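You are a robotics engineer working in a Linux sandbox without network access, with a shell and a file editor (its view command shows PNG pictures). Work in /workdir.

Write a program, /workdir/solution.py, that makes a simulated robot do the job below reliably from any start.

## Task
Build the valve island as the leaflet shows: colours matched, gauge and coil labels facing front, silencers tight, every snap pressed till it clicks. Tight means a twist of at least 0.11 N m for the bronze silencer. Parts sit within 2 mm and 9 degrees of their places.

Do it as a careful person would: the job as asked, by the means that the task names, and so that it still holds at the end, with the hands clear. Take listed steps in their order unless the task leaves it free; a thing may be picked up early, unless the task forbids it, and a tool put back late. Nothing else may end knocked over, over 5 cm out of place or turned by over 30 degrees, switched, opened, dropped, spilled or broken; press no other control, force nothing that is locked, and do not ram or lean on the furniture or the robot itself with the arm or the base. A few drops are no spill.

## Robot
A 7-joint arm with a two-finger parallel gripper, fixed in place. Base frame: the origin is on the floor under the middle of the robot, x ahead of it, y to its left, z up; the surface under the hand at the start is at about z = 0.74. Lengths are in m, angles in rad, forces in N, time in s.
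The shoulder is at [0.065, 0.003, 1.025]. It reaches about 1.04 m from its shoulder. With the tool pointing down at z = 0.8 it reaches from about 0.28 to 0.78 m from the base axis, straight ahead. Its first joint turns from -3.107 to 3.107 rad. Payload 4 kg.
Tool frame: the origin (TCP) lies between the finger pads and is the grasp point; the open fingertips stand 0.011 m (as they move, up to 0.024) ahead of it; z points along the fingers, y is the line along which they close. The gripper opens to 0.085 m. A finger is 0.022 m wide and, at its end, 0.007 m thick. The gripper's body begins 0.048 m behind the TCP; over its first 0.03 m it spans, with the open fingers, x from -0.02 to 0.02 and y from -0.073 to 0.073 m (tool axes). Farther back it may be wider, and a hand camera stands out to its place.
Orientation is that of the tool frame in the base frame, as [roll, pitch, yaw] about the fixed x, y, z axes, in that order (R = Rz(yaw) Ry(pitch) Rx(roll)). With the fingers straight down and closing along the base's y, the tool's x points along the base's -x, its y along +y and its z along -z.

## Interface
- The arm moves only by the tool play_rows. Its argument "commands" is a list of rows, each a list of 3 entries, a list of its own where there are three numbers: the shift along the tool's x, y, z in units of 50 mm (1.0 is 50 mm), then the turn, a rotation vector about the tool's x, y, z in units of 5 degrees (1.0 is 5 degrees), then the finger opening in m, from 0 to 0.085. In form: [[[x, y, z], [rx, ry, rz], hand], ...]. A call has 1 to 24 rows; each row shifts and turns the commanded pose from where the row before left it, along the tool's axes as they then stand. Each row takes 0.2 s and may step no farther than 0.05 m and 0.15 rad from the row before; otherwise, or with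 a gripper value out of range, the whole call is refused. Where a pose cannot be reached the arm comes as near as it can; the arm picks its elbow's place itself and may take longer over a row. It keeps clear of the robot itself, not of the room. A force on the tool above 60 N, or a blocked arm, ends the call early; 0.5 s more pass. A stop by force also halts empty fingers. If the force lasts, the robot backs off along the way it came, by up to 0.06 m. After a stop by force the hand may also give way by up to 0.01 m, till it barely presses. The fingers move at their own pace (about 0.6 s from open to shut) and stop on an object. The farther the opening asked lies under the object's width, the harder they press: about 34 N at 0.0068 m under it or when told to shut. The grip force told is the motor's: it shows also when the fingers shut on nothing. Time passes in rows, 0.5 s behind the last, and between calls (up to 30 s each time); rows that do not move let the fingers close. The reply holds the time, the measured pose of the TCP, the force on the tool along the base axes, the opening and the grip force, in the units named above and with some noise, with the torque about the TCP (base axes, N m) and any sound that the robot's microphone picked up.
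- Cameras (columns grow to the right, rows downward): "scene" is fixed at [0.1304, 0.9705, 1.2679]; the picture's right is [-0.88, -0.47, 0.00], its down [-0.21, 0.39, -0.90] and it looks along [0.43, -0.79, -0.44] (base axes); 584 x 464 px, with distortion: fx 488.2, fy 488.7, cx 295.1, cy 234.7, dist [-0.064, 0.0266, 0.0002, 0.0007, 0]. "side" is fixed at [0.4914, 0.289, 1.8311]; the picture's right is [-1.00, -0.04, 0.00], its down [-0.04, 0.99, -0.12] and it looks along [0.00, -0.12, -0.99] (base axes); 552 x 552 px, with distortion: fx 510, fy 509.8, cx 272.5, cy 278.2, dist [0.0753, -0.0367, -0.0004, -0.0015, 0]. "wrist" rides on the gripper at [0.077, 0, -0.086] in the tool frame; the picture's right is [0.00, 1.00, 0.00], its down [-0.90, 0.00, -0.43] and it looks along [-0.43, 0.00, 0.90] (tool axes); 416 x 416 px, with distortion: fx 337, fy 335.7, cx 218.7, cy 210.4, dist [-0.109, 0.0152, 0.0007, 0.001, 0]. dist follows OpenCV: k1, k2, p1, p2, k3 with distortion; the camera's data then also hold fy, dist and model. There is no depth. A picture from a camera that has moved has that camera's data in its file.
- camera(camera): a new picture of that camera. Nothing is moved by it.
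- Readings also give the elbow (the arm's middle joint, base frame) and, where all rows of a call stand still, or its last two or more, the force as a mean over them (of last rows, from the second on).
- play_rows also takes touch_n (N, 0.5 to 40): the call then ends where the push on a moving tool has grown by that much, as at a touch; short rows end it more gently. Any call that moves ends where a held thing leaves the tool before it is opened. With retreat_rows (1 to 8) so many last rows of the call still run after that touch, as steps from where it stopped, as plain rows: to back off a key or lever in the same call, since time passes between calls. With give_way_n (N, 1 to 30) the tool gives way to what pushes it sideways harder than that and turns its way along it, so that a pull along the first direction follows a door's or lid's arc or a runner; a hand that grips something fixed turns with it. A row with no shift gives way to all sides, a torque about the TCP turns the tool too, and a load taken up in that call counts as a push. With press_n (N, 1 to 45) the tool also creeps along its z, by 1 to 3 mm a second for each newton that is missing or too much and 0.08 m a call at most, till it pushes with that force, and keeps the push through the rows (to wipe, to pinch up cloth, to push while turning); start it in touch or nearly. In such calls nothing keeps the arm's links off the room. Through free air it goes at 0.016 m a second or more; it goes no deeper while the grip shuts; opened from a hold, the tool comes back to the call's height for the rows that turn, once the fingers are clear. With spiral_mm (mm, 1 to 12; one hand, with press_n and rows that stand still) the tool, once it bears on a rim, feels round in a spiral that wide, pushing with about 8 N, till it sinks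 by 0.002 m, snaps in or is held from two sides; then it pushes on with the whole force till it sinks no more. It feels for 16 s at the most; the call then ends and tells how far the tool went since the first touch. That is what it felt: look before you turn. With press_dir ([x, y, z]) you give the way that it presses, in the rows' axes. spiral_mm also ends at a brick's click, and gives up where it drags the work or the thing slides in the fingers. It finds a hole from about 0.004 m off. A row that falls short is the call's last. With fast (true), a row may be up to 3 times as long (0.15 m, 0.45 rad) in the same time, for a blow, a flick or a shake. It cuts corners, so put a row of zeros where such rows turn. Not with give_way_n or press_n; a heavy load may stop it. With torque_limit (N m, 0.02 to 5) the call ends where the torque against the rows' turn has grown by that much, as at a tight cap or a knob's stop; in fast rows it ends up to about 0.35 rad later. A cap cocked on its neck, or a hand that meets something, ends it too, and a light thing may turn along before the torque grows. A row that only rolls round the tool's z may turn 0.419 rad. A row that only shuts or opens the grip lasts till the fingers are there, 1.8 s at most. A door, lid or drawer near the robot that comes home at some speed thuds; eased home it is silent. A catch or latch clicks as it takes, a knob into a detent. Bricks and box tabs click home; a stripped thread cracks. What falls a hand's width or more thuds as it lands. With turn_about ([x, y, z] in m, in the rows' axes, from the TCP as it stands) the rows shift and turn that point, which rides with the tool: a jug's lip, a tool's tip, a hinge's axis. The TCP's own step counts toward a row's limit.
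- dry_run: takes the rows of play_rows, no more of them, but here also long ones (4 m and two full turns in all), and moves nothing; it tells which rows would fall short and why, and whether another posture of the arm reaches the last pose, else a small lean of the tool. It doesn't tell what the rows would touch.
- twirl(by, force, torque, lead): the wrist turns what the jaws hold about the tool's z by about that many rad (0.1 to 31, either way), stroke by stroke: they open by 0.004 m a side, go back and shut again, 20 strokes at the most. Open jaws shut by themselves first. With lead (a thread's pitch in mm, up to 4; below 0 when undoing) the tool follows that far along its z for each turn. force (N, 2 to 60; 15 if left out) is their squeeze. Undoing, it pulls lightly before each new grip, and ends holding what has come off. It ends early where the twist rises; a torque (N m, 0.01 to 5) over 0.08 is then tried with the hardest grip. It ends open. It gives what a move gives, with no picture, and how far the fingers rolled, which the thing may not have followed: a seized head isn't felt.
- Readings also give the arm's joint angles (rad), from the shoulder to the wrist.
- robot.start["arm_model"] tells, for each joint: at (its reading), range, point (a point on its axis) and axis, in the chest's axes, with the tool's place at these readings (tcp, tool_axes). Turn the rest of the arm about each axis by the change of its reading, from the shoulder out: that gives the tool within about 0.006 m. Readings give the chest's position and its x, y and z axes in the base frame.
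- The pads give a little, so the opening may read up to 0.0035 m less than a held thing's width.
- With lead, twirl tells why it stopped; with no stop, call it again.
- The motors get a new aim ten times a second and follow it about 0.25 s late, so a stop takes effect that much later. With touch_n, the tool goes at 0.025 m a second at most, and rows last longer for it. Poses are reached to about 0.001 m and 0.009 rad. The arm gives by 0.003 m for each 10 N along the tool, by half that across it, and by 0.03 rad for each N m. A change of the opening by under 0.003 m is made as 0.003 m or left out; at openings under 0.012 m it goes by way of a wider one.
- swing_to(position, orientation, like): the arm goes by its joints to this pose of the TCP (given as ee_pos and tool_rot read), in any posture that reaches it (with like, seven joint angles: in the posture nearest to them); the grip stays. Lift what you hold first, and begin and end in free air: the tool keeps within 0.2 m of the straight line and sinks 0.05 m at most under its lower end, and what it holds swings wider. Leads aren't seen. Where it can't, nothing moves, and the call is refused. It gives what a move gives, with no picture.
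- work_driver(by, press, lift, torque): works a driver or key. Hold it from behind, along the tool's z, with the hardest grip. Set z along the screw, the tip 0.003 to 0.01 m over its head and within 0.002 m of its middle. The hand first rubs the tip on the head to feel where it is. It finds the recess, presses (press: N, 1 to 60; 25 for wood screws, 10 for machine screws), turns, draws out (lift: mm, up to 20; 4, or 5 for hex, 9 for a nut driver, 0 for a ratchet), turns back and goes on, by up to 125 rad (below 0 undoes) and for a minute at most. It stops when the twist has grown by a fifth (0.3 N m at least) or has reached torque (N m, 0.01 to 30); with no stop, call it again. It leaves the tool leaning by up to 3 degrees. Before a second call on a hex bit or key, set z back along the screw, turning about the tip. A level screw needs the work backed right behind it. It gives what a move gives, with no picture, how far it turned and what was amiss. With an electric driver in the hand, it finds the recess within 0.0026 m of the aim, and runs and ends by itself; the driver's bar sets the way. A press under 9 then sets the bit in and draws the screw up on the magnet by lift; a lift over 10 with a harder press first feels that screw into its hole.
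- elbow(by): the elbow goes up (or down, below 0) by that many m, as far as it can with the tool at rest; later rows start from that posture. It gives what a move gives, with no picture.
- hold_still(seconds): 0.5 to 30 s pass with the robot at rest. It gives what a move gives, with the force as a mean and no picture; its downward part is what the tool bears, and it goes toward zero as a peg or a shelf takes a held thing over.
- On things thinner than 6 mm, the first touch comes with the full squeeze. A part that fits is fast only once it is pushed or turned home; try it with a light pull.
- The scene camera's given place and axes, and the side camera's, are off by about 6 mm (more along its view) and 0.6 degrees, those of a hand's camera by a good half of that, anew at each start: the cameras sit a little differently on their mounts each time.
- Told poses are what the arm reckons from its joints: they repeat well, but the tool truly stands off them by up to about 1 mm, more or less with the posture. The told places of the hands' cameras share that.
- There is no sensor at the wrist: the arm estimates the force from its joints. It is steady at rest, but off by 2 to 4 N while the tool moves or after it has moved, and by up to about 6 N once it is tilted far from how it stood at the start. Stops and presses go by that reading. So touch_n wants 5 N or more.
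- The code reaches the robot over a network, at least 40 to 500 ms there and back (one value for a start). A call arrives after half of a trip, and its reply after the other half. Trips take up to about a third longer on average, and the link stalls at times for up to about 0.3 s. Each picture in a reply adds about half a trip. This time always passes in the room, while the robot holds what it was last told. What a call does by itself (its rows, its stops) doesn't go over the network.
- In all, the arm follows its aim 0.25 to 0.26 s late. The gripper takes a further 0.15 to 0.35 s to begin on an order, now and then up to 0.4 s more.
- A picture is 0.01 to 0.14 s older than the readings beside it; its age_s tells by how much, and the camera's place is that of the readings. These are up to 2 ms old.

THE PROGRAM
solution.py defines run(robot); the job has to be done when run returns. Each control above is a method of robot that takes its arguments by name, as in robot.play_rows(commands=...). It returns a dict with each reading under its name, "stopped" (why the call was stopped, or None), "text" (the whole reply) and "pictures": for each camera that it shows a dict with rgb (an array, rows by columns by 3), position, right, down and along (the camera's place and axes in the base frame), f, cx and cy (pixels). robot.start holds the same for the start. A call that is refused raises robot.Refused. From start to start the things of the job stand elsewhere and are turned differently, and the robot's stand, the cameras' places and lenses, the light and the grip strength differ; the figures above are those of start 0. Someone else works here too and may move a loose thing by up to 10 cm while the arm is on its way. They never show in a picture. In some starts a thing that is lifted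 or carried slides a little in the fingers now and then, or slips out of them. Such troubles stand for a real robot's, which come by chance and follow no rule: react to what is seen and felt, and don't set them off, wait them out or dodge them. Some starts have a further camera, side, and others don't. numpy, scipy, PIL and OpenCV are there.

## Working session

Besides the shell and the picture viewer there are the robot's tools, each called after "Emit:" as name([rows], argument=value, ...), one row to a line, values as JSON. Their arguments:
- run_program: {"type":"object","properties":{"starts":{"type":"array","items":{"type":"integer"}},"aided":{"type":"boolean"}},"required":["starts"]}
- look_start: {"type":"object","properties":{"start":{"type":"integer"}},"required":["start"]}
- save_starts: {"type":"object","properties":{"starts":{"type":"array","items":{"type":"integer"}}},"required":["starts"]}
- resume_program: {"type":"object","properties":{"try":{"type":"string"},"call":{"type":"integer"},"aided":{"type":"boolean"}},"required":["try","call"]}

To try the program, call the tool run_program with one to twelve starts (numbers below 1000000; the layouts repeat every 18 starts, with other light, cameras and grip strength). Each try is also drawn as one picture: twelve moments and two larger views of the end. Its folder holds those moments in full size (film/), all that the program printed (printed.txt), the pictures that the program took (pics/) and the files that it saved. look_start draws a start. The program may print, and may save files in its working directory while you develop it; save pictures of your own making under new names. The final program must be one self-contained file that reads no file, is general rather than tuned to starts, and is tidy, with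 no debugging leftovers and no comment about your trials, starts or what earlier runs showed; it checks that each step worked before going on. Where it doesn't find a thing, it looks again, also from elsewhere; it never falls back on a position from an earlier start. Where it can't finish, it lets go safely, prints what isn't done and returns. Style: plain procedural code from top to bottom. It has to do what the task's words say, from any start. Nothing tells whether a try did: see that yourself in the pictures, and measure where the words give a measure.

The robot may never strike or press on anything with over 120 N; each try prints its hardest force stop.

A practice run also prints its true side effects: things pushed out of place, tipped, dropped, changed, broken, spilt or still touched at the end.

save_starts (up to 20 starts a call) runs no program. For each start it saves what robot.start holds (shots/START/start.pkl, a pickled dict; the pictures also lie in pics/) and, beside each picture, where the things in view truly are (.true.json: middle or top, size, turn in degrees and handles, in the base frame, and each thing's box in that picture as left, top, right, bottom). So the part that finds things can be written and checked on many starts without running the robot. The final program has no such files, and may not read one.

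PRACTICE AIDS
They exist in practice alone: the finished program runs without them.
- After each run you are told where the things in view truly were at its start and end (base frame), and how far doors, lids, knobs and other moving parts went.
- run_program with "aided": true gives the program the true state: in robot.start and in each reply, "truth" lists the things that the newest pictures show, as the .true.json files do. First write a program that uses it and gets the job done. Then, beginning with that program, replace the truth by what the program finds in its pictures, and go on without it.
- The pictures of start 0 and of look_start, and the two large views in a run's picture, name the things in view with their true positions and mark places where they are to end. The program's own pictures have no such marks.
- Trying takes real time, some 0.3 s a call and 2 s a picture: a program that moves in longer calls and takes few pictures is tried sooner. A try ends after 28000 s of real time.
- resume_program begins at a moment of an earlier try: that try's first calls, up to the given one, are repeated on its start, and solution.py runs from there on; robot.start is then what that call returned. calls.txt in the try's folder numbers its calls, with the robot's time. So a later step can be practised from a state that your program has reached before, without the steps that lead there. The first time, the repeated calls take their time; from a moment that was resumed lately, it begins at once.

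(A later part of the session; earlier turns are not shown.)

Emit:
run_program(starts=[20000,20001,20002,20003,20004,20005,20006,20007,20008,20009,20010,20011], aided=false)

```text
start 20000: the program ran to its end; ended at 1195 s after 613 calls; force stops 0; side effects: none; picture: runs/022_start20000/film.png
truly, at the start (base frame, m): black solenoid coil middle [0.591, 0.394, 0.754], turned -66.0 degrees; black solenoid coil middle [0.473, 0.343, 0.754], turned -90.0 degrees; black solenoid coil middle [0.54, -0.048, 0.754], turned -101.0 degrees; black solenoid coil middle [0.455, -0.13, 0.754], turned -107.0 degrees; red clamp valve middle [0.809, 0.388, 0.769], turned -105.0 degrees; red coil cap middle [0.717, 0.207, 0.747], turned 91.0 degrees; yellow clamp valve middle [0.665, 0.34, 0.769], turned -99.0 degrees; yellow coil cap middle [0.569, 0.121, 0.747], turned -82.0 degrees; green clamp valve middle [0.645, -0.135, 0.754], turned -172.0 degrees; green coil cap middle [0.479, -0.264, 0.747], turned 91.0 degrees; blue clamp valve middle [0.759, -0.209, 0.769], turned -119.0 degrees; blue coil cap middle [0.712, -0.039, 0.747], turned 62.0 degrees; black blanking plate middle [0.652, -0.321, 0.748], turned -161.0 degrees; bronze silencer middle [0.765, 0.33, 0.78], turned -90.0 degrees; bronze silencer middle [0.765, 0.27, 0.78], turned -90.0 degrees; pressure gauge middle [0.765, -0.13, 0.781], turned -90.0 degrees
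truly, at the end (base frame, m): black solenoid coil middle [0.616, 0.192, 0.808], turned -90.0 degrees; black solenoid coil middle [0.616, 0.008, 0.808], turned -90.0 degrees; black solenoid coil middle [0.616, 0.146, 0.808], turned -90.0 degrees; black solenoid coil middle [0.616, 0.1, 0.808], turned -90.0 degrees; red clamp valve middle [0.635, 0.192, 0.8], turned -90.0 degrees; red coil cap middle [0.621, 0.192, 0.829], turned 89.0 degrees; yellow clamp valve middle [0.635, 0.146, 0.8], turned -90.0 degrees; yellow coil cap middle [0.621, 0.146, 0.829], turned -64.0 degrees; green clamp valve middle [0.635, 0.1, 0.8], turned -90.0 degrees; green coil cap middle [0.621, 0.1, 0.829], turned 135.0 degrees; blue clamp valve middle [0.635, 0.008, 0.8], turned -90.0 degrees; blue coil cap middle [0.621, 0.008, 0.829], turned 64.0 degrees; black blanking plate middle [0.635, 0.054, 0.779], turned -90.0 degrees; bronze silencer middle [0.613, 0.246, 0.787], turned -48.0 degrees; bronze silencer middle [0.659, 0.246, 0.787], turned -90.0 degrees; pressure gauge middle [0.657, -0.046, 0.787], turned -90.0 degrees
The valve island is built.

start 20001: the program ran to its end; ended at 1063 s after 561 calls; force stops 0; side effects: none; picture: runs/022_start20001/film.png
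truly, at the start (base frame, m): black solenoid coil middle [0.439, 0.508, 0.754], turned -87.0 degrees; black solenoid coil middle [0.39, 0.408, 0.754], turned -108.0 degrees; black solenoid coil middle [0.424, 0.026, 0.754], turned -110.0 degrees; black solenoid coil middle [0.516, -0.096, 0.754], turned -82.0 degrees; red clamp valve middle [0.582, 0.591, 0.769], turned -94.0 degrees; red coil cap middle [0.418, -0.045, 0.747], turned -148.0 degrees; yellow clamp valve middle [0.623, 0.479, 0.769], turned -105.0 degrees; yellow coil cap middle [0.498, 0.16, 0.747], turned 48.0 degrees; green clamp valve middle [0.621, 0.002, 0.769], turned -95.0 degrees; green coil cap middle [0.709, -0.099, 0.747], turned 46.0 degrees; blue clamp valve middle [0.607, -0.092, 0.769], turned -80.0 degrees; blue coil cap middle [0.686, 0.187, 0.747], turned -155.0 degrees; black blanking plate middle [0.511, -0.163, 0.748], turned 21.0 degrees; bronze silencer middle [0.715, 0.48, 0.78], turned -90.0 degrees; bronze silencer middle [0.715, 0.42, 0.78], turned -90.0 degrees; pressure gauge middle [0.715, 0.02, 0.781], turned -90.0 degrees
truly, at the end (base frame, m): black solenoid coil middle [0.567, 0.296, 0.808], turned -90.0 degrees; black solenoid coil middle [0.567, 0.342, 0.808], turned -90.0 degrees; black solenoid coil middle [0.566, 0.25, 0.808], turned -90.0 degrees; black solenoid coil middle [0.566, 0.158, 0.808], turned -90.0 degrees; red clamp valve middle [0.585, 0.342, 0.8], turned -90.0 degrees; red coil cap middle [0.571, 0.342, 0.829], turned -119.0 degrees; yellow clamp valve middle [0.585, 0.296, 0.8], turned -90.0 degrees; yellow coil cap middle [0.571, 0.296, 0.829], turned 63.0 degrees; green clamp valve middle [0.585, 0.25, 0.8], turned -90.0 degrees;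 green coil cap middle [0.571, 0.25, 0.829], turned 91.0 degrees; blue clamp valve middle [0.585, 0.158, 0.8], turned -90.0 degrees; blue coil cap middle [0.571, 0.158, 0.829], turned -153.0 degrees; black blanking plate middle [0.585, 0.204, 0.779], turned -90.0 degrees; bronze silencer middle [0.563, 0.396, 0.787], turned -128.0 degrees; bronze silencer middle [0.609, 0.396, 0.787], turned -88.0 degrees; pressure gauge middle [0.607, 0.104, 0.787], turned -90.0 degrees
The valve island is built.

start 20002: the program ran to its end; ended at 1180 s after 590 calls; force stops 0; side effects: none; picture: runs/022_start20002/film.png
truly, at the start (base frame, m): black solenoid coil middle [0.476, 0.501, 0.754], turned -84.0 degrees; black solenoid coil middle [0.39, 0.327, 0.754], turned -69.0 degrees; black solenoid coil middle [0.467, 0.037, 0.754], turned -88.0 degrees; black solenoid coil middle [0.392, 0.012, 0.754], turned -110.0 degrees; red clamp valve middle [0.694, 0.525, 0.769], turned -90.0 degrees; red coil cap middle [0.725, -0.113, 0.747], turned 106.0 degrees; yellow clamp valve middle [0.617, 0.441, 0.769], turned -99.0 degrees; yellow coil cap middle [0.503, 0.316, 0.747], turned -123.0 degrees; green clamp valve middle [0.619, -0.05, 0.769], turned -87.0 degrees; green coil cap middle [0.499, 0.146, 0.747], turned -67.0 degrees; blue clamp valve middle [0.612, -0.104, 0.769], turned -107.0 degrees; blue coil cap middle [0.526, -0.03, 0.747], turned -106.0 degrees; black blanking plate middle [0.72, -0.171, 0.748], turned 112.0 degrees; bronze silencer middle [0.715, 0.43, 0.78], turned -90.0 degrees; bronze silencer middle [0.715, 0.37, 0.78], turned -90.0 degrees; pressure gauge middle [0.715, -0.03, 0.781], turned -90.0 degrees
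truly, at the end (base frame, m): black solenoid coil middle [0.566, 0.108, 0.808], turned -90.0 degrees; black solenoid coil middle [0.567, 0.292, 0.808], turned -89.0 degrees; black solenoid coil middle [0.566, 0.246, 0.808], turned -90.0 degrees; black solenoid coil middle [0.566, 0.2, 0.808], turned -90.0 degrees; red clamp valve middle [0.585, 0.292, 0.8], turned -90.0 degrees; red coil cap middle [0.571, 0.292, 0.829], turned 147.0 degrees; yellow clamp valve middle [0.585, 0.246, 0.8], turned -90.0 degrees; yellow coil cap middle [0.571, 0.246, 0.829], turned -122.0 degrees; green clamp valve middle [0.585, 0.2, 0.8], turned -90.0 degrees; green coil cap middle [0.571, 0.2, 0.829], turned -69.0 degrees; blue clamp valve middle [0.585, 0.108, 0.8], turned -90.0 degrees; blue coil cap middle [0.571, 0.108, 0.829], turned -90.0 degrees; black blanking plate middle [0.585, 0.154, 0.779], turned -90.0 degrees; bronze silencer middle [0.563, 0.346, 0.787], turned -66.0 degrees; bronze silencer middle [0.609, 0.346, 0.787], turned -91.0 degrees; pressure gauge middle [0.607, 0.054, 0.787], turned -90.0 degrees
Red valve: it slipped out of the fingers.
Coil on the yellow valve: it slipped out of the fingers.
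The valve island is built.

start 20003: the program ran to its end; ended at 1075 s after 542 calls; force stops 0; side effects: none; picture: runs/022_start20003/film.png
truly, at the start (base frame, m): black solenoid coil middle [0.521, 0.419, 0.754], turned -51.0 degrees; black solenoid coil middle [0.459, 0.21, 0.754], turned -87.0 degrees; black solenoid coil middle [0.397, -0.103, 0.754], turned -125.0 degrees; black solenoid coil middle [0.512, -0.211, 0.754], turned -73.0 degrees; red clamp valve middle [0.638, 0.417, 0.754], turned -40.0 degrees; red coil cap middle [0.494, 0.269, 0.747], turned 160.0 degrees; yellow clamp valve middle [0.62, 0.335, 0.769], turned -91.0 degrees; yellow coil cap middle [0.447, 0.346, 0.747], turned -6.0 degrees; green clamp valve middle [0.616, -0.143, 0.769], turned -115.0 degrees; green coil cap middle [0.665, 0.29, 0.747], turned 98.0 degrees; blue clamp valve middle [0.604, -0.202, 0.769], turned -90.0 degrees; blue coil cap middle [0.707, 0.141, 0.747], turned 99.0 degrees; black blanking plate middle [0.599, -0.39, 0.748], turned 128.0 degrees; bronze silencer middle [0.715, 0.33, 0.78], turned -90.0 degrees; bronze silencer middle [0.715, 0.27, 0.78], turned -90.0 degrees; pressure gauge middle [0.715, -0.13, 0.781], turned -90.0 degrees
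truly, at the end (base frame, m): black solenoid coil middle [0.566, 0.146, 0.808], turned -90.0 degrees; black solenoid coil middle [0.566, 0.192, 0.808], turned -90.0 degrees; black solenoid coil middle [0.566, 0.1, 0.808], turned -90.0 degrees; black solenoid coil middle [0.566, 0.008, 0.808], turned -90.0 degrees; red clamp valve middle [0.585, 0.192, 0.8], turned -90.0 degrees; red coil cap middle [0.571, 0.192, 0.829], turned 142.0 degrees; yellow clamp valve middle [0.585, 0.146, 0.8], turned -90.0 degrees; yellow coil cap middle [0.571, 0.146, 0.829], turned -34.0 degrees; green clamp valve middle [0.585, 0.1, 0.8], turned -90.0 degrees; green coil cap middle [0.571, 0.1, 0.829], turned 85.0 degrees; blue clamp valve middle [0.585, 0.008, 0.8], turned -90.0 degrees; blue coil cap middle [0.571, 0.008, 0.829], turned 83.0 degrees; black blanking plate middle [0.585, 0.054, 0.779], turned -90.0 degrees; bronze silencer middle [0.563, 0.246, 0.787], turned -61.0 degrees; bronze silencer middle [0.609, 0.246, 0.787], turned -87.0 degrees; pressure gauge middle [0.607, -0.046, 0.787], turned -91.0 degrees
Blanking plate: the fingers did not shut on it.
The valve island is built.

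start 20004: the program ran to its end; ended at 1181 s after 597 calls; force stops 0; side effects: none; picture: runs/022_start20004/film.png
truly, at the start (base frame, m): black solenoid coil middle [0.4, 0.46, 0.754], turned -81.0 degrees; black solenoid coil middle [0.406, 0.323, 0.754], turned -87.0 degrees; black solenoid coil middle [0.48, -0.061, 0.754], turned -65.0 degrees; black solenoid coil middle [0.53, -0.206, 0.754], turned -94.0 degrees; red clamp valve middle [0.644, 0.487, 0.754], turned -88.0 degrees; red coil cap middle [0.717, 0.228, 0.747], turned -49.0 degrees; yellow clamp valve middle [0.604, 0.391, 0.769], turned -75.0 degrees; yellow coil cap middle [0.487, 0.26, 0.747], turned -123.0 degrees; green clamp valve middle [0.636, -0.084, 0.754], turned 142.0 degrees; green coil cap middle [0.72, -0.187, 0.747], turned 165.0 degrees; blue clamp valve middle [0.631, -0.16, 0.769], turned -102.0 degrees; blue coil cap middle [0.418, 0.051, 0.747], turned 101.0 degrees; black blanking plate middle [0.698, 0.07, 0.748], turned -87.0 degrees; bronze silencer middle [0.715, 0.38, 0.78], turned -90.0 degrees; bronze silencer middle [0.715, 0.32, 0.78], turned -90.0 degrees; pressure gauge middle [0.715, -0.08, 0.781], turned -90.0 degrees
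truly, at the end (base frame, m): black solenoid coil middle [0.566, 0.15, 0.808], turned -90.0 degrees; black solenoid coil middle [0.566, 0.242, 0.808], turned -90.0 degrees; black solenoid coil middle [0.566, 0.196, 0.808], turned -90.0 degrees; black solenoid coil middle [0.566, 0.058, 0.808], turned -90.0 degrees; red clamp valve middle [0.585, 0.242, 0.8], turned -90.0 degrees; red coil cap middle [0.571, 0.242, 0.829], turned -34.0 degrees; yellow clamp valve middle [0.585, 0.196, 0.8], turned -90.0 degrees; yellow coil cap middle [0.571, 0.196, 0.829], turned -137.0 degrees; green clamp valve middle [0.585, 0.15, 0.8], turned -90.0 degrees; green coil cap middle [0.571, 0.15, 0.829], turned -166.0 degrees; blue clamp valve middle [0.585, 0.058, 0.8], turned -91.0 degrees; blue coil cap middle [0.571, 0.058, 0.829], turned 88.0 degrees; black blanking plate middle [0.585, 0.104, 0.779], turned -90.0 degrees; bronze silencer middle [0.563, 0.296, 0.787], turned -53.0 degrees; bronze silencer middle [0.609, 0.296, 0.787], turned -90.0 degrees; pressure gauge middle [0.607, 0.004, 0.787], turned -90.0 degrees
Yellow valve: it slipped out of the fingers.
The valve island is built.

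start 20005: the program ran to its end; ended at 1196 s after 566 calls; force stops 0; side effects: none; picture: runs/022_start20005/film.png
truly, at the start (base frame, m): black solenoid coil middle [0.438, 0.425, 0.754], turned -64.0 degrees; black solenoid coil middle [0.427, 0.24, 0.754], turned -87.0 degrees; black solenoid coil middle [0.475, -0.088, 0.754], turned -76.0 degrees; black solenoid coil middle [0.379, -0.163, 0.754], turned -83.0 degrees; red clamp valve middle [0.596, 0.396, 0.769], turned -113.0 degrees; red coil cap middle [0.689, 0.094, 0.747], turned 128.0 degrees; yellow clamp valve middle [0.587, 0.326, 0.769], turned -88.0 degrees; yellow coil cap middle [0.499, 0.086, 0.747], turned 57.0 degrees; green clamp valve middle [0.614, -0.133, 0.769], turned -75.0 degrees; green coil cap middle [0.67, 0.144, 0.747], turned -155.0 degrees; blue clamp valve middle [0.625, -0.205, 0.769], turned -111.0 degrees; blue coil cap middle [0.734, 0.184, 0.747], turned -59.0 degrees; black blanking plate middle [0.618, -0.305, 0.748], turned 24.0 degrees; bronze silencer middle [0.715, 0.33, 0.78], turned -90.0 degrees; bronze silencer middle [0.715, 0.27, 0.78], turned -90.0 degrees; pressure gauge middle [0.715, -0.13, 0.781], turned -90.0 degrees
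truly, at the end (base frame, m): black solenoid coil middle [0.566, 0.008, 0.808], turned -90.0 degrees; black solenoid coil middle [0.566, 0.192, 0.808], turned -90.0 degrees; black solenoid coil middle [0.566, 0.146, 0.808], turned -90.0 degrees; black solenoid coil middle [0.566, 0.1, 0.808], turned -90.0 degrees; red clamp valve middle [0.585, 0.192, 0.8], turned -90.0 degrees; red coil cap middle [0.571, 0.192, 0.829], turned 140.0 degrees; yellow clamp valve middle [0.585, 0.146, 0.8], turned -90.0 degrees; yellow coil cap middle [0.571, 0.146, 0.829], turned 59.0 degrees; green clamp valve middle [0.585, 0.1, 0.8], turned -90.0 degrees; green coil cap middle [0.571, 0.1, 0.829], turned -152.0 degrees; blue clamp valve middle [0.585, 0.008, 0.8], turned -90.0 degrees; blue coil cap middle [0.571, 0.008, 0.829], turned -75.0 degrees; black blanking plate middle [0.585, 0.054, 0.779], turned -90.0 degrees; bronze silencer middle [0.563, 0.246, 0.787], turned -51.0 degrees; bronze silencer middle [0.609, 0.246, 0.787], turned -89.0 degrees; pressure gauge middle [0.607, -0.046, 0.787], turned -90.0 degrees
Red valve: it slipped out of the fingers.
The valve island is built.

start 20006: the program ran to its end; ended at 1047 s after 540 calls; force stops 0; side effects: none; picture: runs/022_start20006/film.png
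truly, at the start (base frame, m): black solenoid coil middle [0.5, 0.546, 0.754], turned -49.0 degrees; black solenoid coil middle [0.472, 0.435, 0.754], turned -55.0 degrees; black solenoid coil middle [0.495, 0.024, 0.754], turned -70.0 degrees; black solenoid coil middle [0.412, 0.022, 0.754], turned -100.0 degrees; red clamp valve middle [0.648, 0.567, 0.769], turned -99.0 degrees; red coil cap middle [0.46, 0.358, 0.747], turned 9.0 degrees; yellow clamp valve middle [0.599, 0.482, 0.769], turned -110.0 degrees; yellow coil cap middle [0.417, 0.214, 0.747], turned -92.0 degrees; green clamp valve middle [0.691, 0.15, 0.769], turned -53.0 degrees; green coil cap middle [0.378, 0.173, 0.747], turned 90.0 degrees; blue clamp valve middle [0.588, 0.013, 0.769], turned -80.0 degrees; blue coil cap middle [0.378, 0.092, 0.747], turned -92.0 degrees; black blanking plate middle [0.724, -0.115, 0.748], turned -174.0 degrees; bronze silencer middle [0.715, 0.48, 0.78], turned -90.0 degrees; bronze silencer middle [0.715, 0.42, 0.78], turned -90.0 degrees; pressure gauge middle [0.715, 0.02, 0.781], turned -90.0 degrees
truly, at the end (base frame, m): black solenoid coil middle [0.567, 0.296, 0.808], turned -90.0 degrees; black solenoid coil middle [0.566, 0.342, 0.808], turned -90.0 degrees; black solenoid coil middle [0.566, 0.25, 0.808], turned -90.0 degrees; black solenoid coil middle [0.566, 0.158, 0.808], turned -90.0 degrees; red clamp valve middle [0.585, 0.342, 0.8], turned -90.0 degrees; red coil cap middle [0.571, 0.342, 0.829], turned -4.0 degrees; yellow clamp valve middle [0.585, 0.296, 0.8], turned -90.0 degrees; yellow coil cap middle [0.571, 0.296, 0.829], turned -91.0 degrees; green clamp valve middle [0.585, 0.25, 0.8], turned -90.0 degrees; green coil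 cap middle [0.571, 0.25, 0.829], turned 91.0 degrees; blue clamp valve middle [0.585, 0.158, 0.8], turned -90.0 degrees; blue coil cap middle [0.571, 0.158, 0.829], turned -90.0 degrees; black blanking plate middle [0.585, 0.204, 0.779], turned -90.0 degrees; bronze silencer middle [0.563, 0.396, 0.787], turned -128.0 degrees; bronze silencer middle [0.609, 0.396, 0.787], turned -90.0 degrees; pressure gauge middle [0.607, 0.104, 0.787], turned -90.0 degrees
The valve island is built.

start 20007: the program ran to its end; ended at 968 s after 503 calls; force stops 0; side effects: none; picture: runs/022_start20007/film.png
truly, at the start (base frame, m): black solenoid coil middle [0.417, 0.407, 0.754], turned -114.0 degrees; black solenoid coil middle [0.488, 0.326, 0.754], turned -96.0 degrees; black solenoid coil middle [0.541, -0.088, 0.754], turned -88.0 degrees; black solenoid coil middle [0.483, -0.15, 0.754], turned -76.0 degrees; red clamp valve middle [0.59, 0.438, 0.769], turned -84.0 degrees; red coil cap middle [0.748, 0.209, 0.747], turned -34.0 degrees; yellow clamp valve middle [0.588, 0.386, 0.769], turned -80.0 degrees; yellow coil cap middle [0.35, 0.32, 0.747], turned 32.0 degrees; green clamp valve middle [0.617, -0.085, 0.769], turned -101.0 degrees; green coil cap middle [0.662, 0.286, 0.747], turned 120.0 degrees; blue clamp valve middle [0.592, -0.197, 0.769], turned -107.0 degrees; blue coil cap middle [0.46, 0.146, 0.747], turned -71.0 degrees; black blanking plate middle [0.338, -0.01, 0.748], turned -163.0 degrees; bronze silencer middle [0.715, 0.38, 0.78], turned -90.0 degrees; bronze silencer middle [0.715, 0.32, 0.78], turned -90.0 degrees; pressure gauge middle [0.715, -0.08, 0.781], turned -90.0 degrees
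truly, at the end (base frame, m): black solenoid coil middle [0.566, 0.196, 0.808], turned -90.0 degrees; black solenoid coil middle [0.566, 0.242, 0.808], turned -90.0 degrees; black solenoid coil middle [0.566, 0.15, 0.808], turned -90.0 degrees; black solenoid coil middle [0.566, 0.058, 0.808], turned -90.0 degrees; red clamp valve middle [0.585, 0.242, 0.8], turned -90.0 degrees; red coil cap middle [0.571, 0.242, 0.829], turned -18.0 degrees; yellow clamp valve middle [0.585, 0.196, 0.8], turned -90.0 degrees; yellow coil cap middle [0.571, 0.196, 0.829], turned 0.0 degrees; green clamp valve middle [0.585, 0.15, 0.8], turned -90.0 degrees; green coil cap middle [0.571, 0.15, 0.829], turned 107.0 degrees; blue clamp valve middle [0.585, 0.058, 0.8], turned -90.0 degrees; blue coil cap middle [0.571, 0.058, 0.829], turned -83.0 degrees; black blanking plate middle [0.585, 0.104, 0.779], turned -90.0 degrees; bronze silencer middle [0.563, 0.296, 0.787], turned -55.0 degrees; bronze silencer middle [0.609, 0.296, 0.787], turned -88.0 degrees; pressure gauge middle [0.607, 0.004, 0.787], turned -90.0 degrees
The valve island is built.

start 20008: the program ran to its end; ended at 1155 s after 616 calls; force stops 0; side effects: none; picture: runs/022_start20008/film.png
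truly, at the start (base frame, m): black solenoid coil middle [0.495, 0.391, 0.754], turned -93.0 degrees; black solenoid coil middle [0.391, 0.315, 0.754], turned -117.0 degrees; black solenoid coil middle [0.539, -0.015, 0.754], turned -98.0 degrees; black solenoid coil middle [0.618, -0.148, 0.754], turned -88.0 degrees; red clamp valve middle [0.66, 0.532, 0.769], turned -77.0 degrees; red coil cap middle [0.444, 0.42, 0.747], turned 0.0 degrees; yellow clamp valve middle [0.618, 0.422, 0.754], turned 120.0 degrees; yellow coil cap middle [0.419, 0.031, 0.747], turned -48.0 degrees; green clamp valve middle [0.619, -0.024, 0.769], turned -92.0 degrees; green coil cap middle [0.385, 0.263, 0.747], turned 70.0 degrees; blue clamp valve middle [0.702, -0.123, 0.769], turned -69.0 degrees; blue coil cap middle [0.379, 0.077, 0.747], turned -1.0 degrees; black blanking plate middle [0.501, -0.158, 0.748], turned -177.0 degrees; bronze silencer middle [0.715, 0.43, 0.78], turned -90.0 degrees; bronze silencer middle [0.715, 0.37, 0.78], turned -90.0 degrees; pressure gauge middle [0.715, -0.03, 0.781], turned -90.0 degrees
truly, at the end (base frame, m): black solenoid coil middle [0.566, 0.292, 0.808], turned -90.0 degrees; black solenoid coil middle [0.566, 0.247, 0.808], turned -90.0 degrees; black solenoid coil middle [0.566, 0.2, 0.808], turned -90.0 degrees; black solenoid coil middle [0.566, 0.108, 0.808], turned -90.0 degrees; red clamp valve middle [0.585, 0.292, 0.8], turned -90.0 degrees; red coil cap middle [0.571, 0.292, 0.829], turned -12.0 degrees; yellow clamp valve middle [0.585, 0.246, 0.8], turned -90.0 degrees; yellow coil cap middle [0.571, 0.246, 0.829], turned -29.0 degrees; green clamp valve middle [0.585, 0.2, 0.8], turned -90.0 degrees; green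 coil cap middle [0.571, 0.2, 0.829], turned 52.0 degrees; blue clamp valve middle [0.585, 0.108, 0.8], turned -90.0 degrees; blue coil cap middle [0.571, 0.108, 0.829], turned -6.0 degrees; black blanking plate middle [0.585, 0.154, 0.779], turned -90.0 degrees; bronze silencer middle [0.563, 0.346, 0.787], turned -55.0 degrees; bronze silencer middle [0.609, 0.346, 0.787], turned -89.0 degrees; pressure gauge middle [0.607, 0.054, 0.787], turned -90.0 degrees
Yellow valve: it slipped out of the fingers.
Yellow valve: it slipped out of the fingers.
Coil on the green valve: it slipped out of the fingers.
The valve island is built.

start 20009: the program ran to its end; ended at 1112 s after 554 calls; force stops 0; side effects: none; picture: runs/022_start20009/film.png
truly, at the start (base frame, m): black solenoid coil middle [0.511, 0.552, 0.754], turned -110.0 degrees; black solenoid coil middle [0.41, 0.417, 0.754], turned -102.0 degrees; black solenoid coil middle [0.54, -0.021, 0.754], turned -109.0 degrees; black solenoid coil middle [0.539, -0.146, 0.754], turned -99.0 degrees; red clamp valve middle [0.616, 0.505, 0.769], turned -91.0 degrees; red coil cap middle [0.482, 0.438, 0.747], turned 153.0 degrees; yellow clamp valve middle [0.622, 0.415, 0.769], turned -115.0 degrees; yellow coil cap middle [0.67, 0.139, 0.747], turned 98.0 degrees; green clamp valve middle [0.634, -0.036, 0.769], turned -71.0 degrees; green coil cap middle [0.49, -0.093, 0.747], turned -41.0 degrees; blue clamp valve middle [0.636, -0.124, 0.754], turned 33.0 degrees; blue coil cap middle [0.378, 0.124, 0.747], turned 96.0 degrees; black blanking plate middle [0.759, -0.199, 0.748], turned 113.0 degrees; bronze silencer middle [0.715, 0.43, 0.78], turned -90.0 degrees; bronze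 silencer middle [0.715, 0.37, 0.78], turned -90.0 degrees; pressure gauge middle [0.715, -0.03, 0.781], turned -90.0 degrees
truly, at the end (base frame, m): black solenoid coil middle [0.566, 0.108, 0.808], turned -90.0 degrees; black solenoid coil middle [0.566, 0.293, 0.808], turned -90.0 degrees; black solenoid coil middle [0.566, 0.246, 0.808], turned -90.0 degrees; black solenoid coil middle [0.566, 0.2, 0.808], turned -90.0 degrees; red clamp valve middle [0.585, 0.292, 0.8], turned -90.0 degrees; red coil cap middle [0.571, 0.292, 0.829], turned 136.0 degrees; yellow clamp valve middle [0.585, 0.246, 0.8], turned -90.0 degrees; yellow coil cap middle [0.571, 0.246, 0.829], turned 115.0 degrees; green clamp valve middle [0.585, 0.2, 0.8], turned -90.0 degrees; green coil cap middle [0.571, 0.2, 0.829], turned -11.0 degrees; blue clamp valve middle [0.585, 0.108, 0.8], turned -90.0 degrees; blue coil cap middle [0.571, 0.108, 0.829], turned 94.0 degrees; black blanking plate middle [0.585, 0.154, 0.779], turned -90.0 degrees; bronze silencer middle [0.563, 0.346, 0.787], turned -62.0 degrees; bronze silencer middle [0.609, 0.346, 0.787], turned -81.0 degrees; pressure gauge middle [0.607, 0.054, 0.787], turned -90.0 degrees
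The valve island is built.

start 20010: the program ran to its end; ended at 1250 s after 539 calls; force stops 0; side effects: none; picture: runs/022_start20010/film.png
truly, at the start (base frame, m): black solenoid coil middle [0.476, 0.412, 0.754], turned -81.0 degrees; black solenoid coil middle [0.533, 0.442, 0.754], turned -75.0 degrees; black solenoid coil middle [0.442, -0.011, 0.754], turned -60.0 degrees; black solenoid coil middle [0.581, -0.081, 0.754], turned -64.0 degrees; red clamp valve middle [0.724, 0.516, 0.754], turned -145.0 degrees; red coil cap middle [0.485, 0.094, 0.747], turned -31.0 degrees; yellow clamp valve middle [0.646, 0.432, 0.769], turned -85.0 degrees; yellow coil cap middle [0.623, 0.486, 0.747], turned -53.0 degrees; green clamp valve middle [0.675, -0.041, 0.769], turned -90.0 degrees; green coil cap middle [0.449, 0.251, 0.747], turned -154.0 degrees; blue clamp valve middle [0.698, -0.136, 0.754], turned -156.0 degrees; blue coil cap middle [0.516, 0.247, 0.747], turned 54.0 degrees; black blanking plate middle [0.411, 0.177, 0.748], turned 141.0 degrees; bronze silencer middle [0.765, 0.43, 0.78], turned -90.0 degrees; bronze silencer middle [0.765, 0.37, 0.78], turned -90.0 degrees; pressure gauge middle [0.765, -0.03, 0.781], turned -90.0 degrees
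truly, at the end (base frame, m): black solenoid coil middle [0.616, 0.246, 0.808], turned -90.0 degrees; black solenoid coil middle [0.616, 0.292, 0.808], turned -90.0 degrees; black solenoid coil middle [0.616, 0.2, 0.808], turned -90.0 degrees; black solenoid coil middle [0.616, 0.108, 0.808], turned -90.0 degrees; red clamp valve middle [0.635, 0.292, 0.8], turned -89.0 degrees; red coil cap middle [0.621, 0.292, 0.829], turned -15.0 degrees; yellow clamp valve middle [0.635, 0.246, 0.8], turned -90.0 degrees; yellow coil cap middle [0.621, 0.246, 0.829], turned -68.0 degrees; green clamp valve middle [0.635, 0.2, 0.8], turned -90.0 degrees; green coil cap middle [0.621, 0.2, 0.829], turned -171.0 degrees; blue clamp valve middle [0.635, 0.108, 0.8], turned -90.0 degrees; blue coil cap middle [0.621, 0.108, 0.829], turned 40.0 degrees; black blanking plate middle [0.635, 0.154, 0.779], turned -90.0 degrees; bronze silencer middle [0.613, 0.346, 0.787], turned -118.0 degrees; bronze silencer middle [0.659, 0.346, 0.787], turned -91.0 degrees; pressure gauge middle [0.657, 0.054, 0.787], turned -90.0 degrees
The valve island is built.

start 20011: the program ran to its end; ended at 999 s after 538 calls; force stops 0; side effects: none; picture: runs/022_start20011/film.png
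truly, at the start (base frame, m): black solenoid coil middle [0.578, 0.43, 0.754], turned -91.0 degrees; black solenoid coil middle [0.417, 0.333, 0.754], turned -113.0 degrees; black solenoid coil middle [0.445, -0.129, 0.754], turned -69.0 degrees; black solenoid coil middle [0.509, -0.246, 0.754], turned -116.0 degrees; red clamp valve middle [0.665, 0.44, 0.769], turned -68.0 degrees; red coil cap middle [0.473, 0.009, 0.747], turned 36.0 degrees; yellow clamp valve middle [0.632, 0.323, 0.769], turned -109.0 degrees; yellow coil cap middle [0.396, 0.148, 0.747], turned 165.0 degrees; green clamp valve middle [0.617, -0.138, 0.769], turned -68.0 degrees; green coil cap middle [0.47, -0.037, 0.747], turned -41.0 degrees; blue clamp valve middle [0.714, -0.232, 0.769], turned -92.0 degrees; blue coil cap middle [0.368, 0.224, 0.747], turned 52.0 degrees; black blanking plate middle [0.706, 0.144, 0.748], turned 19.0 degrees; bronze silencer middle [0.715, 0.33, 0.78], turned -90.0 degrees; bronze silencer middle [0.715, 0.27, 0.78], turned -90.0 degrees; pressure gauge middle [0.715, -0.13, 0.781], turned -90.0 degrees
truly, at the end (base frame, m): black solenoid coil middle [0.566, 0.146, 0.808], turned -90.0 degrees; black solenoid coil middle [0.566, 0.192, 0.808], turned -90.0 degrees; black solenoid coil middle [0.566, 0.1, 0.808], turned -90.0 degrees; black solenoid coil middle [0.566, 0.008, 0.808], turned -90.0 degrees; red clamp valve middle [0.585, 0.192, 0.8], turned -90.0 degrees; red coil cap middle [0.571, 0.192, 0.829], turned 50.0 degrees; yellow clamp valve middle [0.585, 0.146, 0.8], turned -90.0 degrees; yellow coil cap middle [0.571, 0.146, 0.829], turned 151.0 degrees; green clamp valve middle [0.585, 0.1, 0.8], turned -90.0 degrees; green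 coil cap middle [0.571, 0.1, 0.829], turned -25.0 degrees; blue clamp valve middle [0.585, 0.008, 0.8], turned -90.0 degrees; blue coil cap middle [0.571, 0.008, 0.829], turned 22.0 degrees; black blanking plate middle [0.585, 0.054, 0.779], turned -90.0 degrees; bronze silencer middle [0.563, 0.246, 0.787], turned -59.0 degrees; bronze silencer middle [0.609, 0.246, 0.787], turned -75.0 degrees; pressure gauge middle [0.607, -0.046, 0.787], turned -90.0 degrees
The valve island is built.
```

```bash
cd /workdir && ls runs/022_start20000 runs/022_start20000/film && head -5 runs/022_start20000/calls.txt | cut -c1-250 && grep -i "twirl" runs/022_start20000/calls.txt | cut -c1-300; grep -ci "snap\|click" runs/022_start20000/calls.txt; cat runs/022_start20000/printed.txt; ls runs/022_start20000/pics | tail -4
```

```text
runs/022_start20000:
calls.txt
film
film.png
pics
printed.txt
solution.py

runs/022_start20000/film:
00_0s.png
01_42s.png
02_91s.png
03_138s.png
04_199s.png
05_278s.png
06_352s.png
07_488s.png
08_671s.png
09_879s.png
10_1044s.png
11_1195s.png
1 11.0 s swing_to
2 12.1 s play_rows
3 13.2 s hold_still
4 13.3 s camera
5 16.1 s play_rows
475 817.6 s twirl
476 879.3 s twirl
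514 991.0 s twirl
515 1043.1 s twirl
0
The valve island is built.
651_wrist.json
651_wrist.png
667_wrist.json
667_wrist.png
```

View /workdir/runs/022_start20008/film.png

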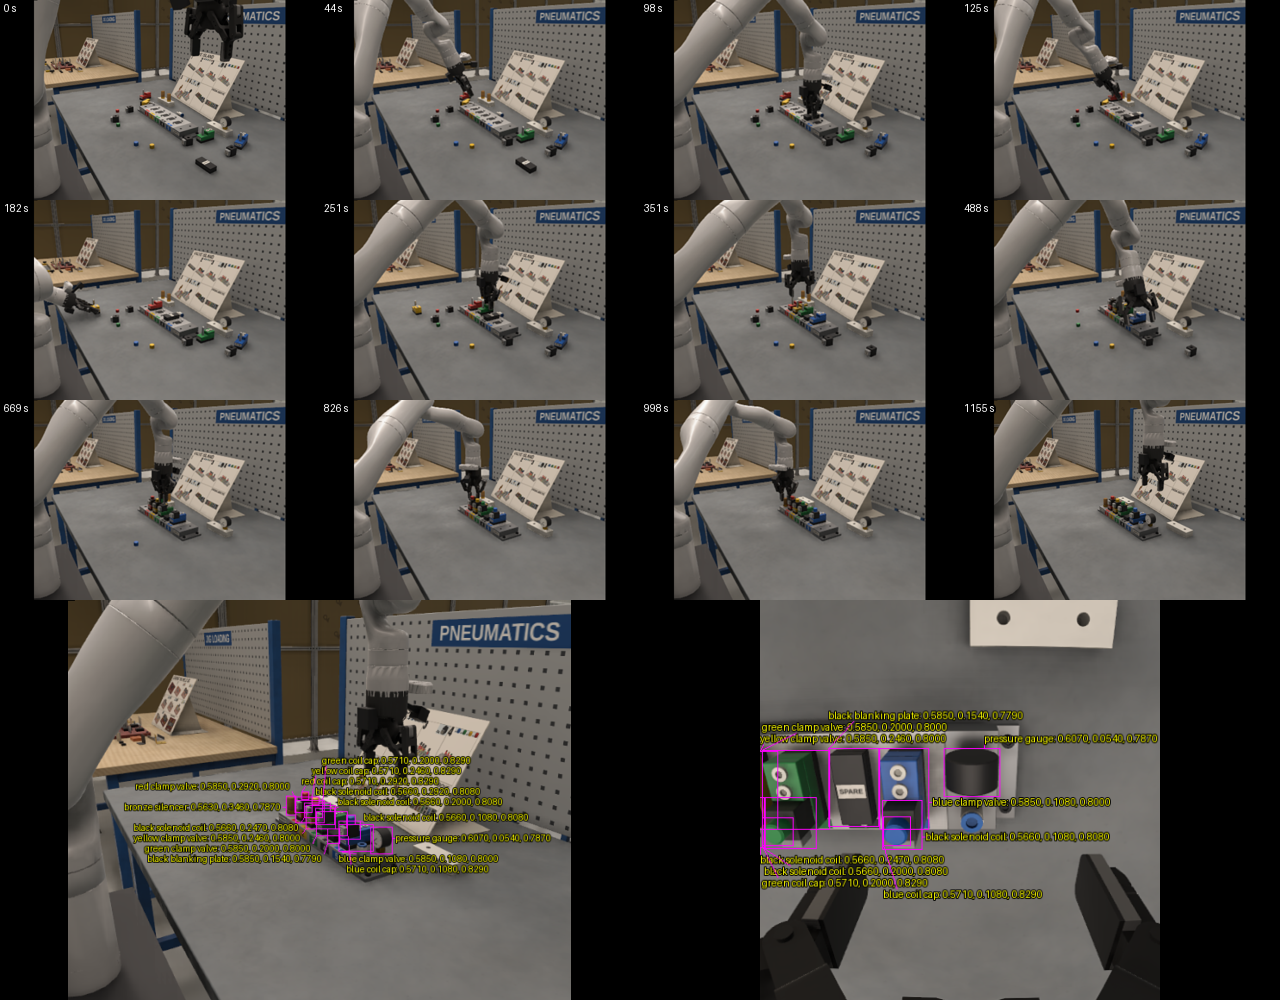

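```bash
cd /workdir && python - <<'E'
import glob, cv2, numpy as np
tiles=[]
for d in sorted(glob.glob('runs/022_start*')):
    p=sorted(glob.glob(d+'/pics/*_wrist.png'), key=lambda s:int(s.split('/')[-1].split('_')[0]))[-1]
    im=cv2.imread(p); im=cv2.resize(im,(400,400))
    cv2.putText(im,d.split('start')[1],(5,22),cv2.FONT_HERSHEY_SIMPLEX,0.7,(0,255,255),2)
    tiles.append(im)
cv2.imwrite('v/end022.png',np.vstack([np.hstack(tiles[i:i+4]) for i in range(0,12,4)]))
E
```

```text
(no output)
```

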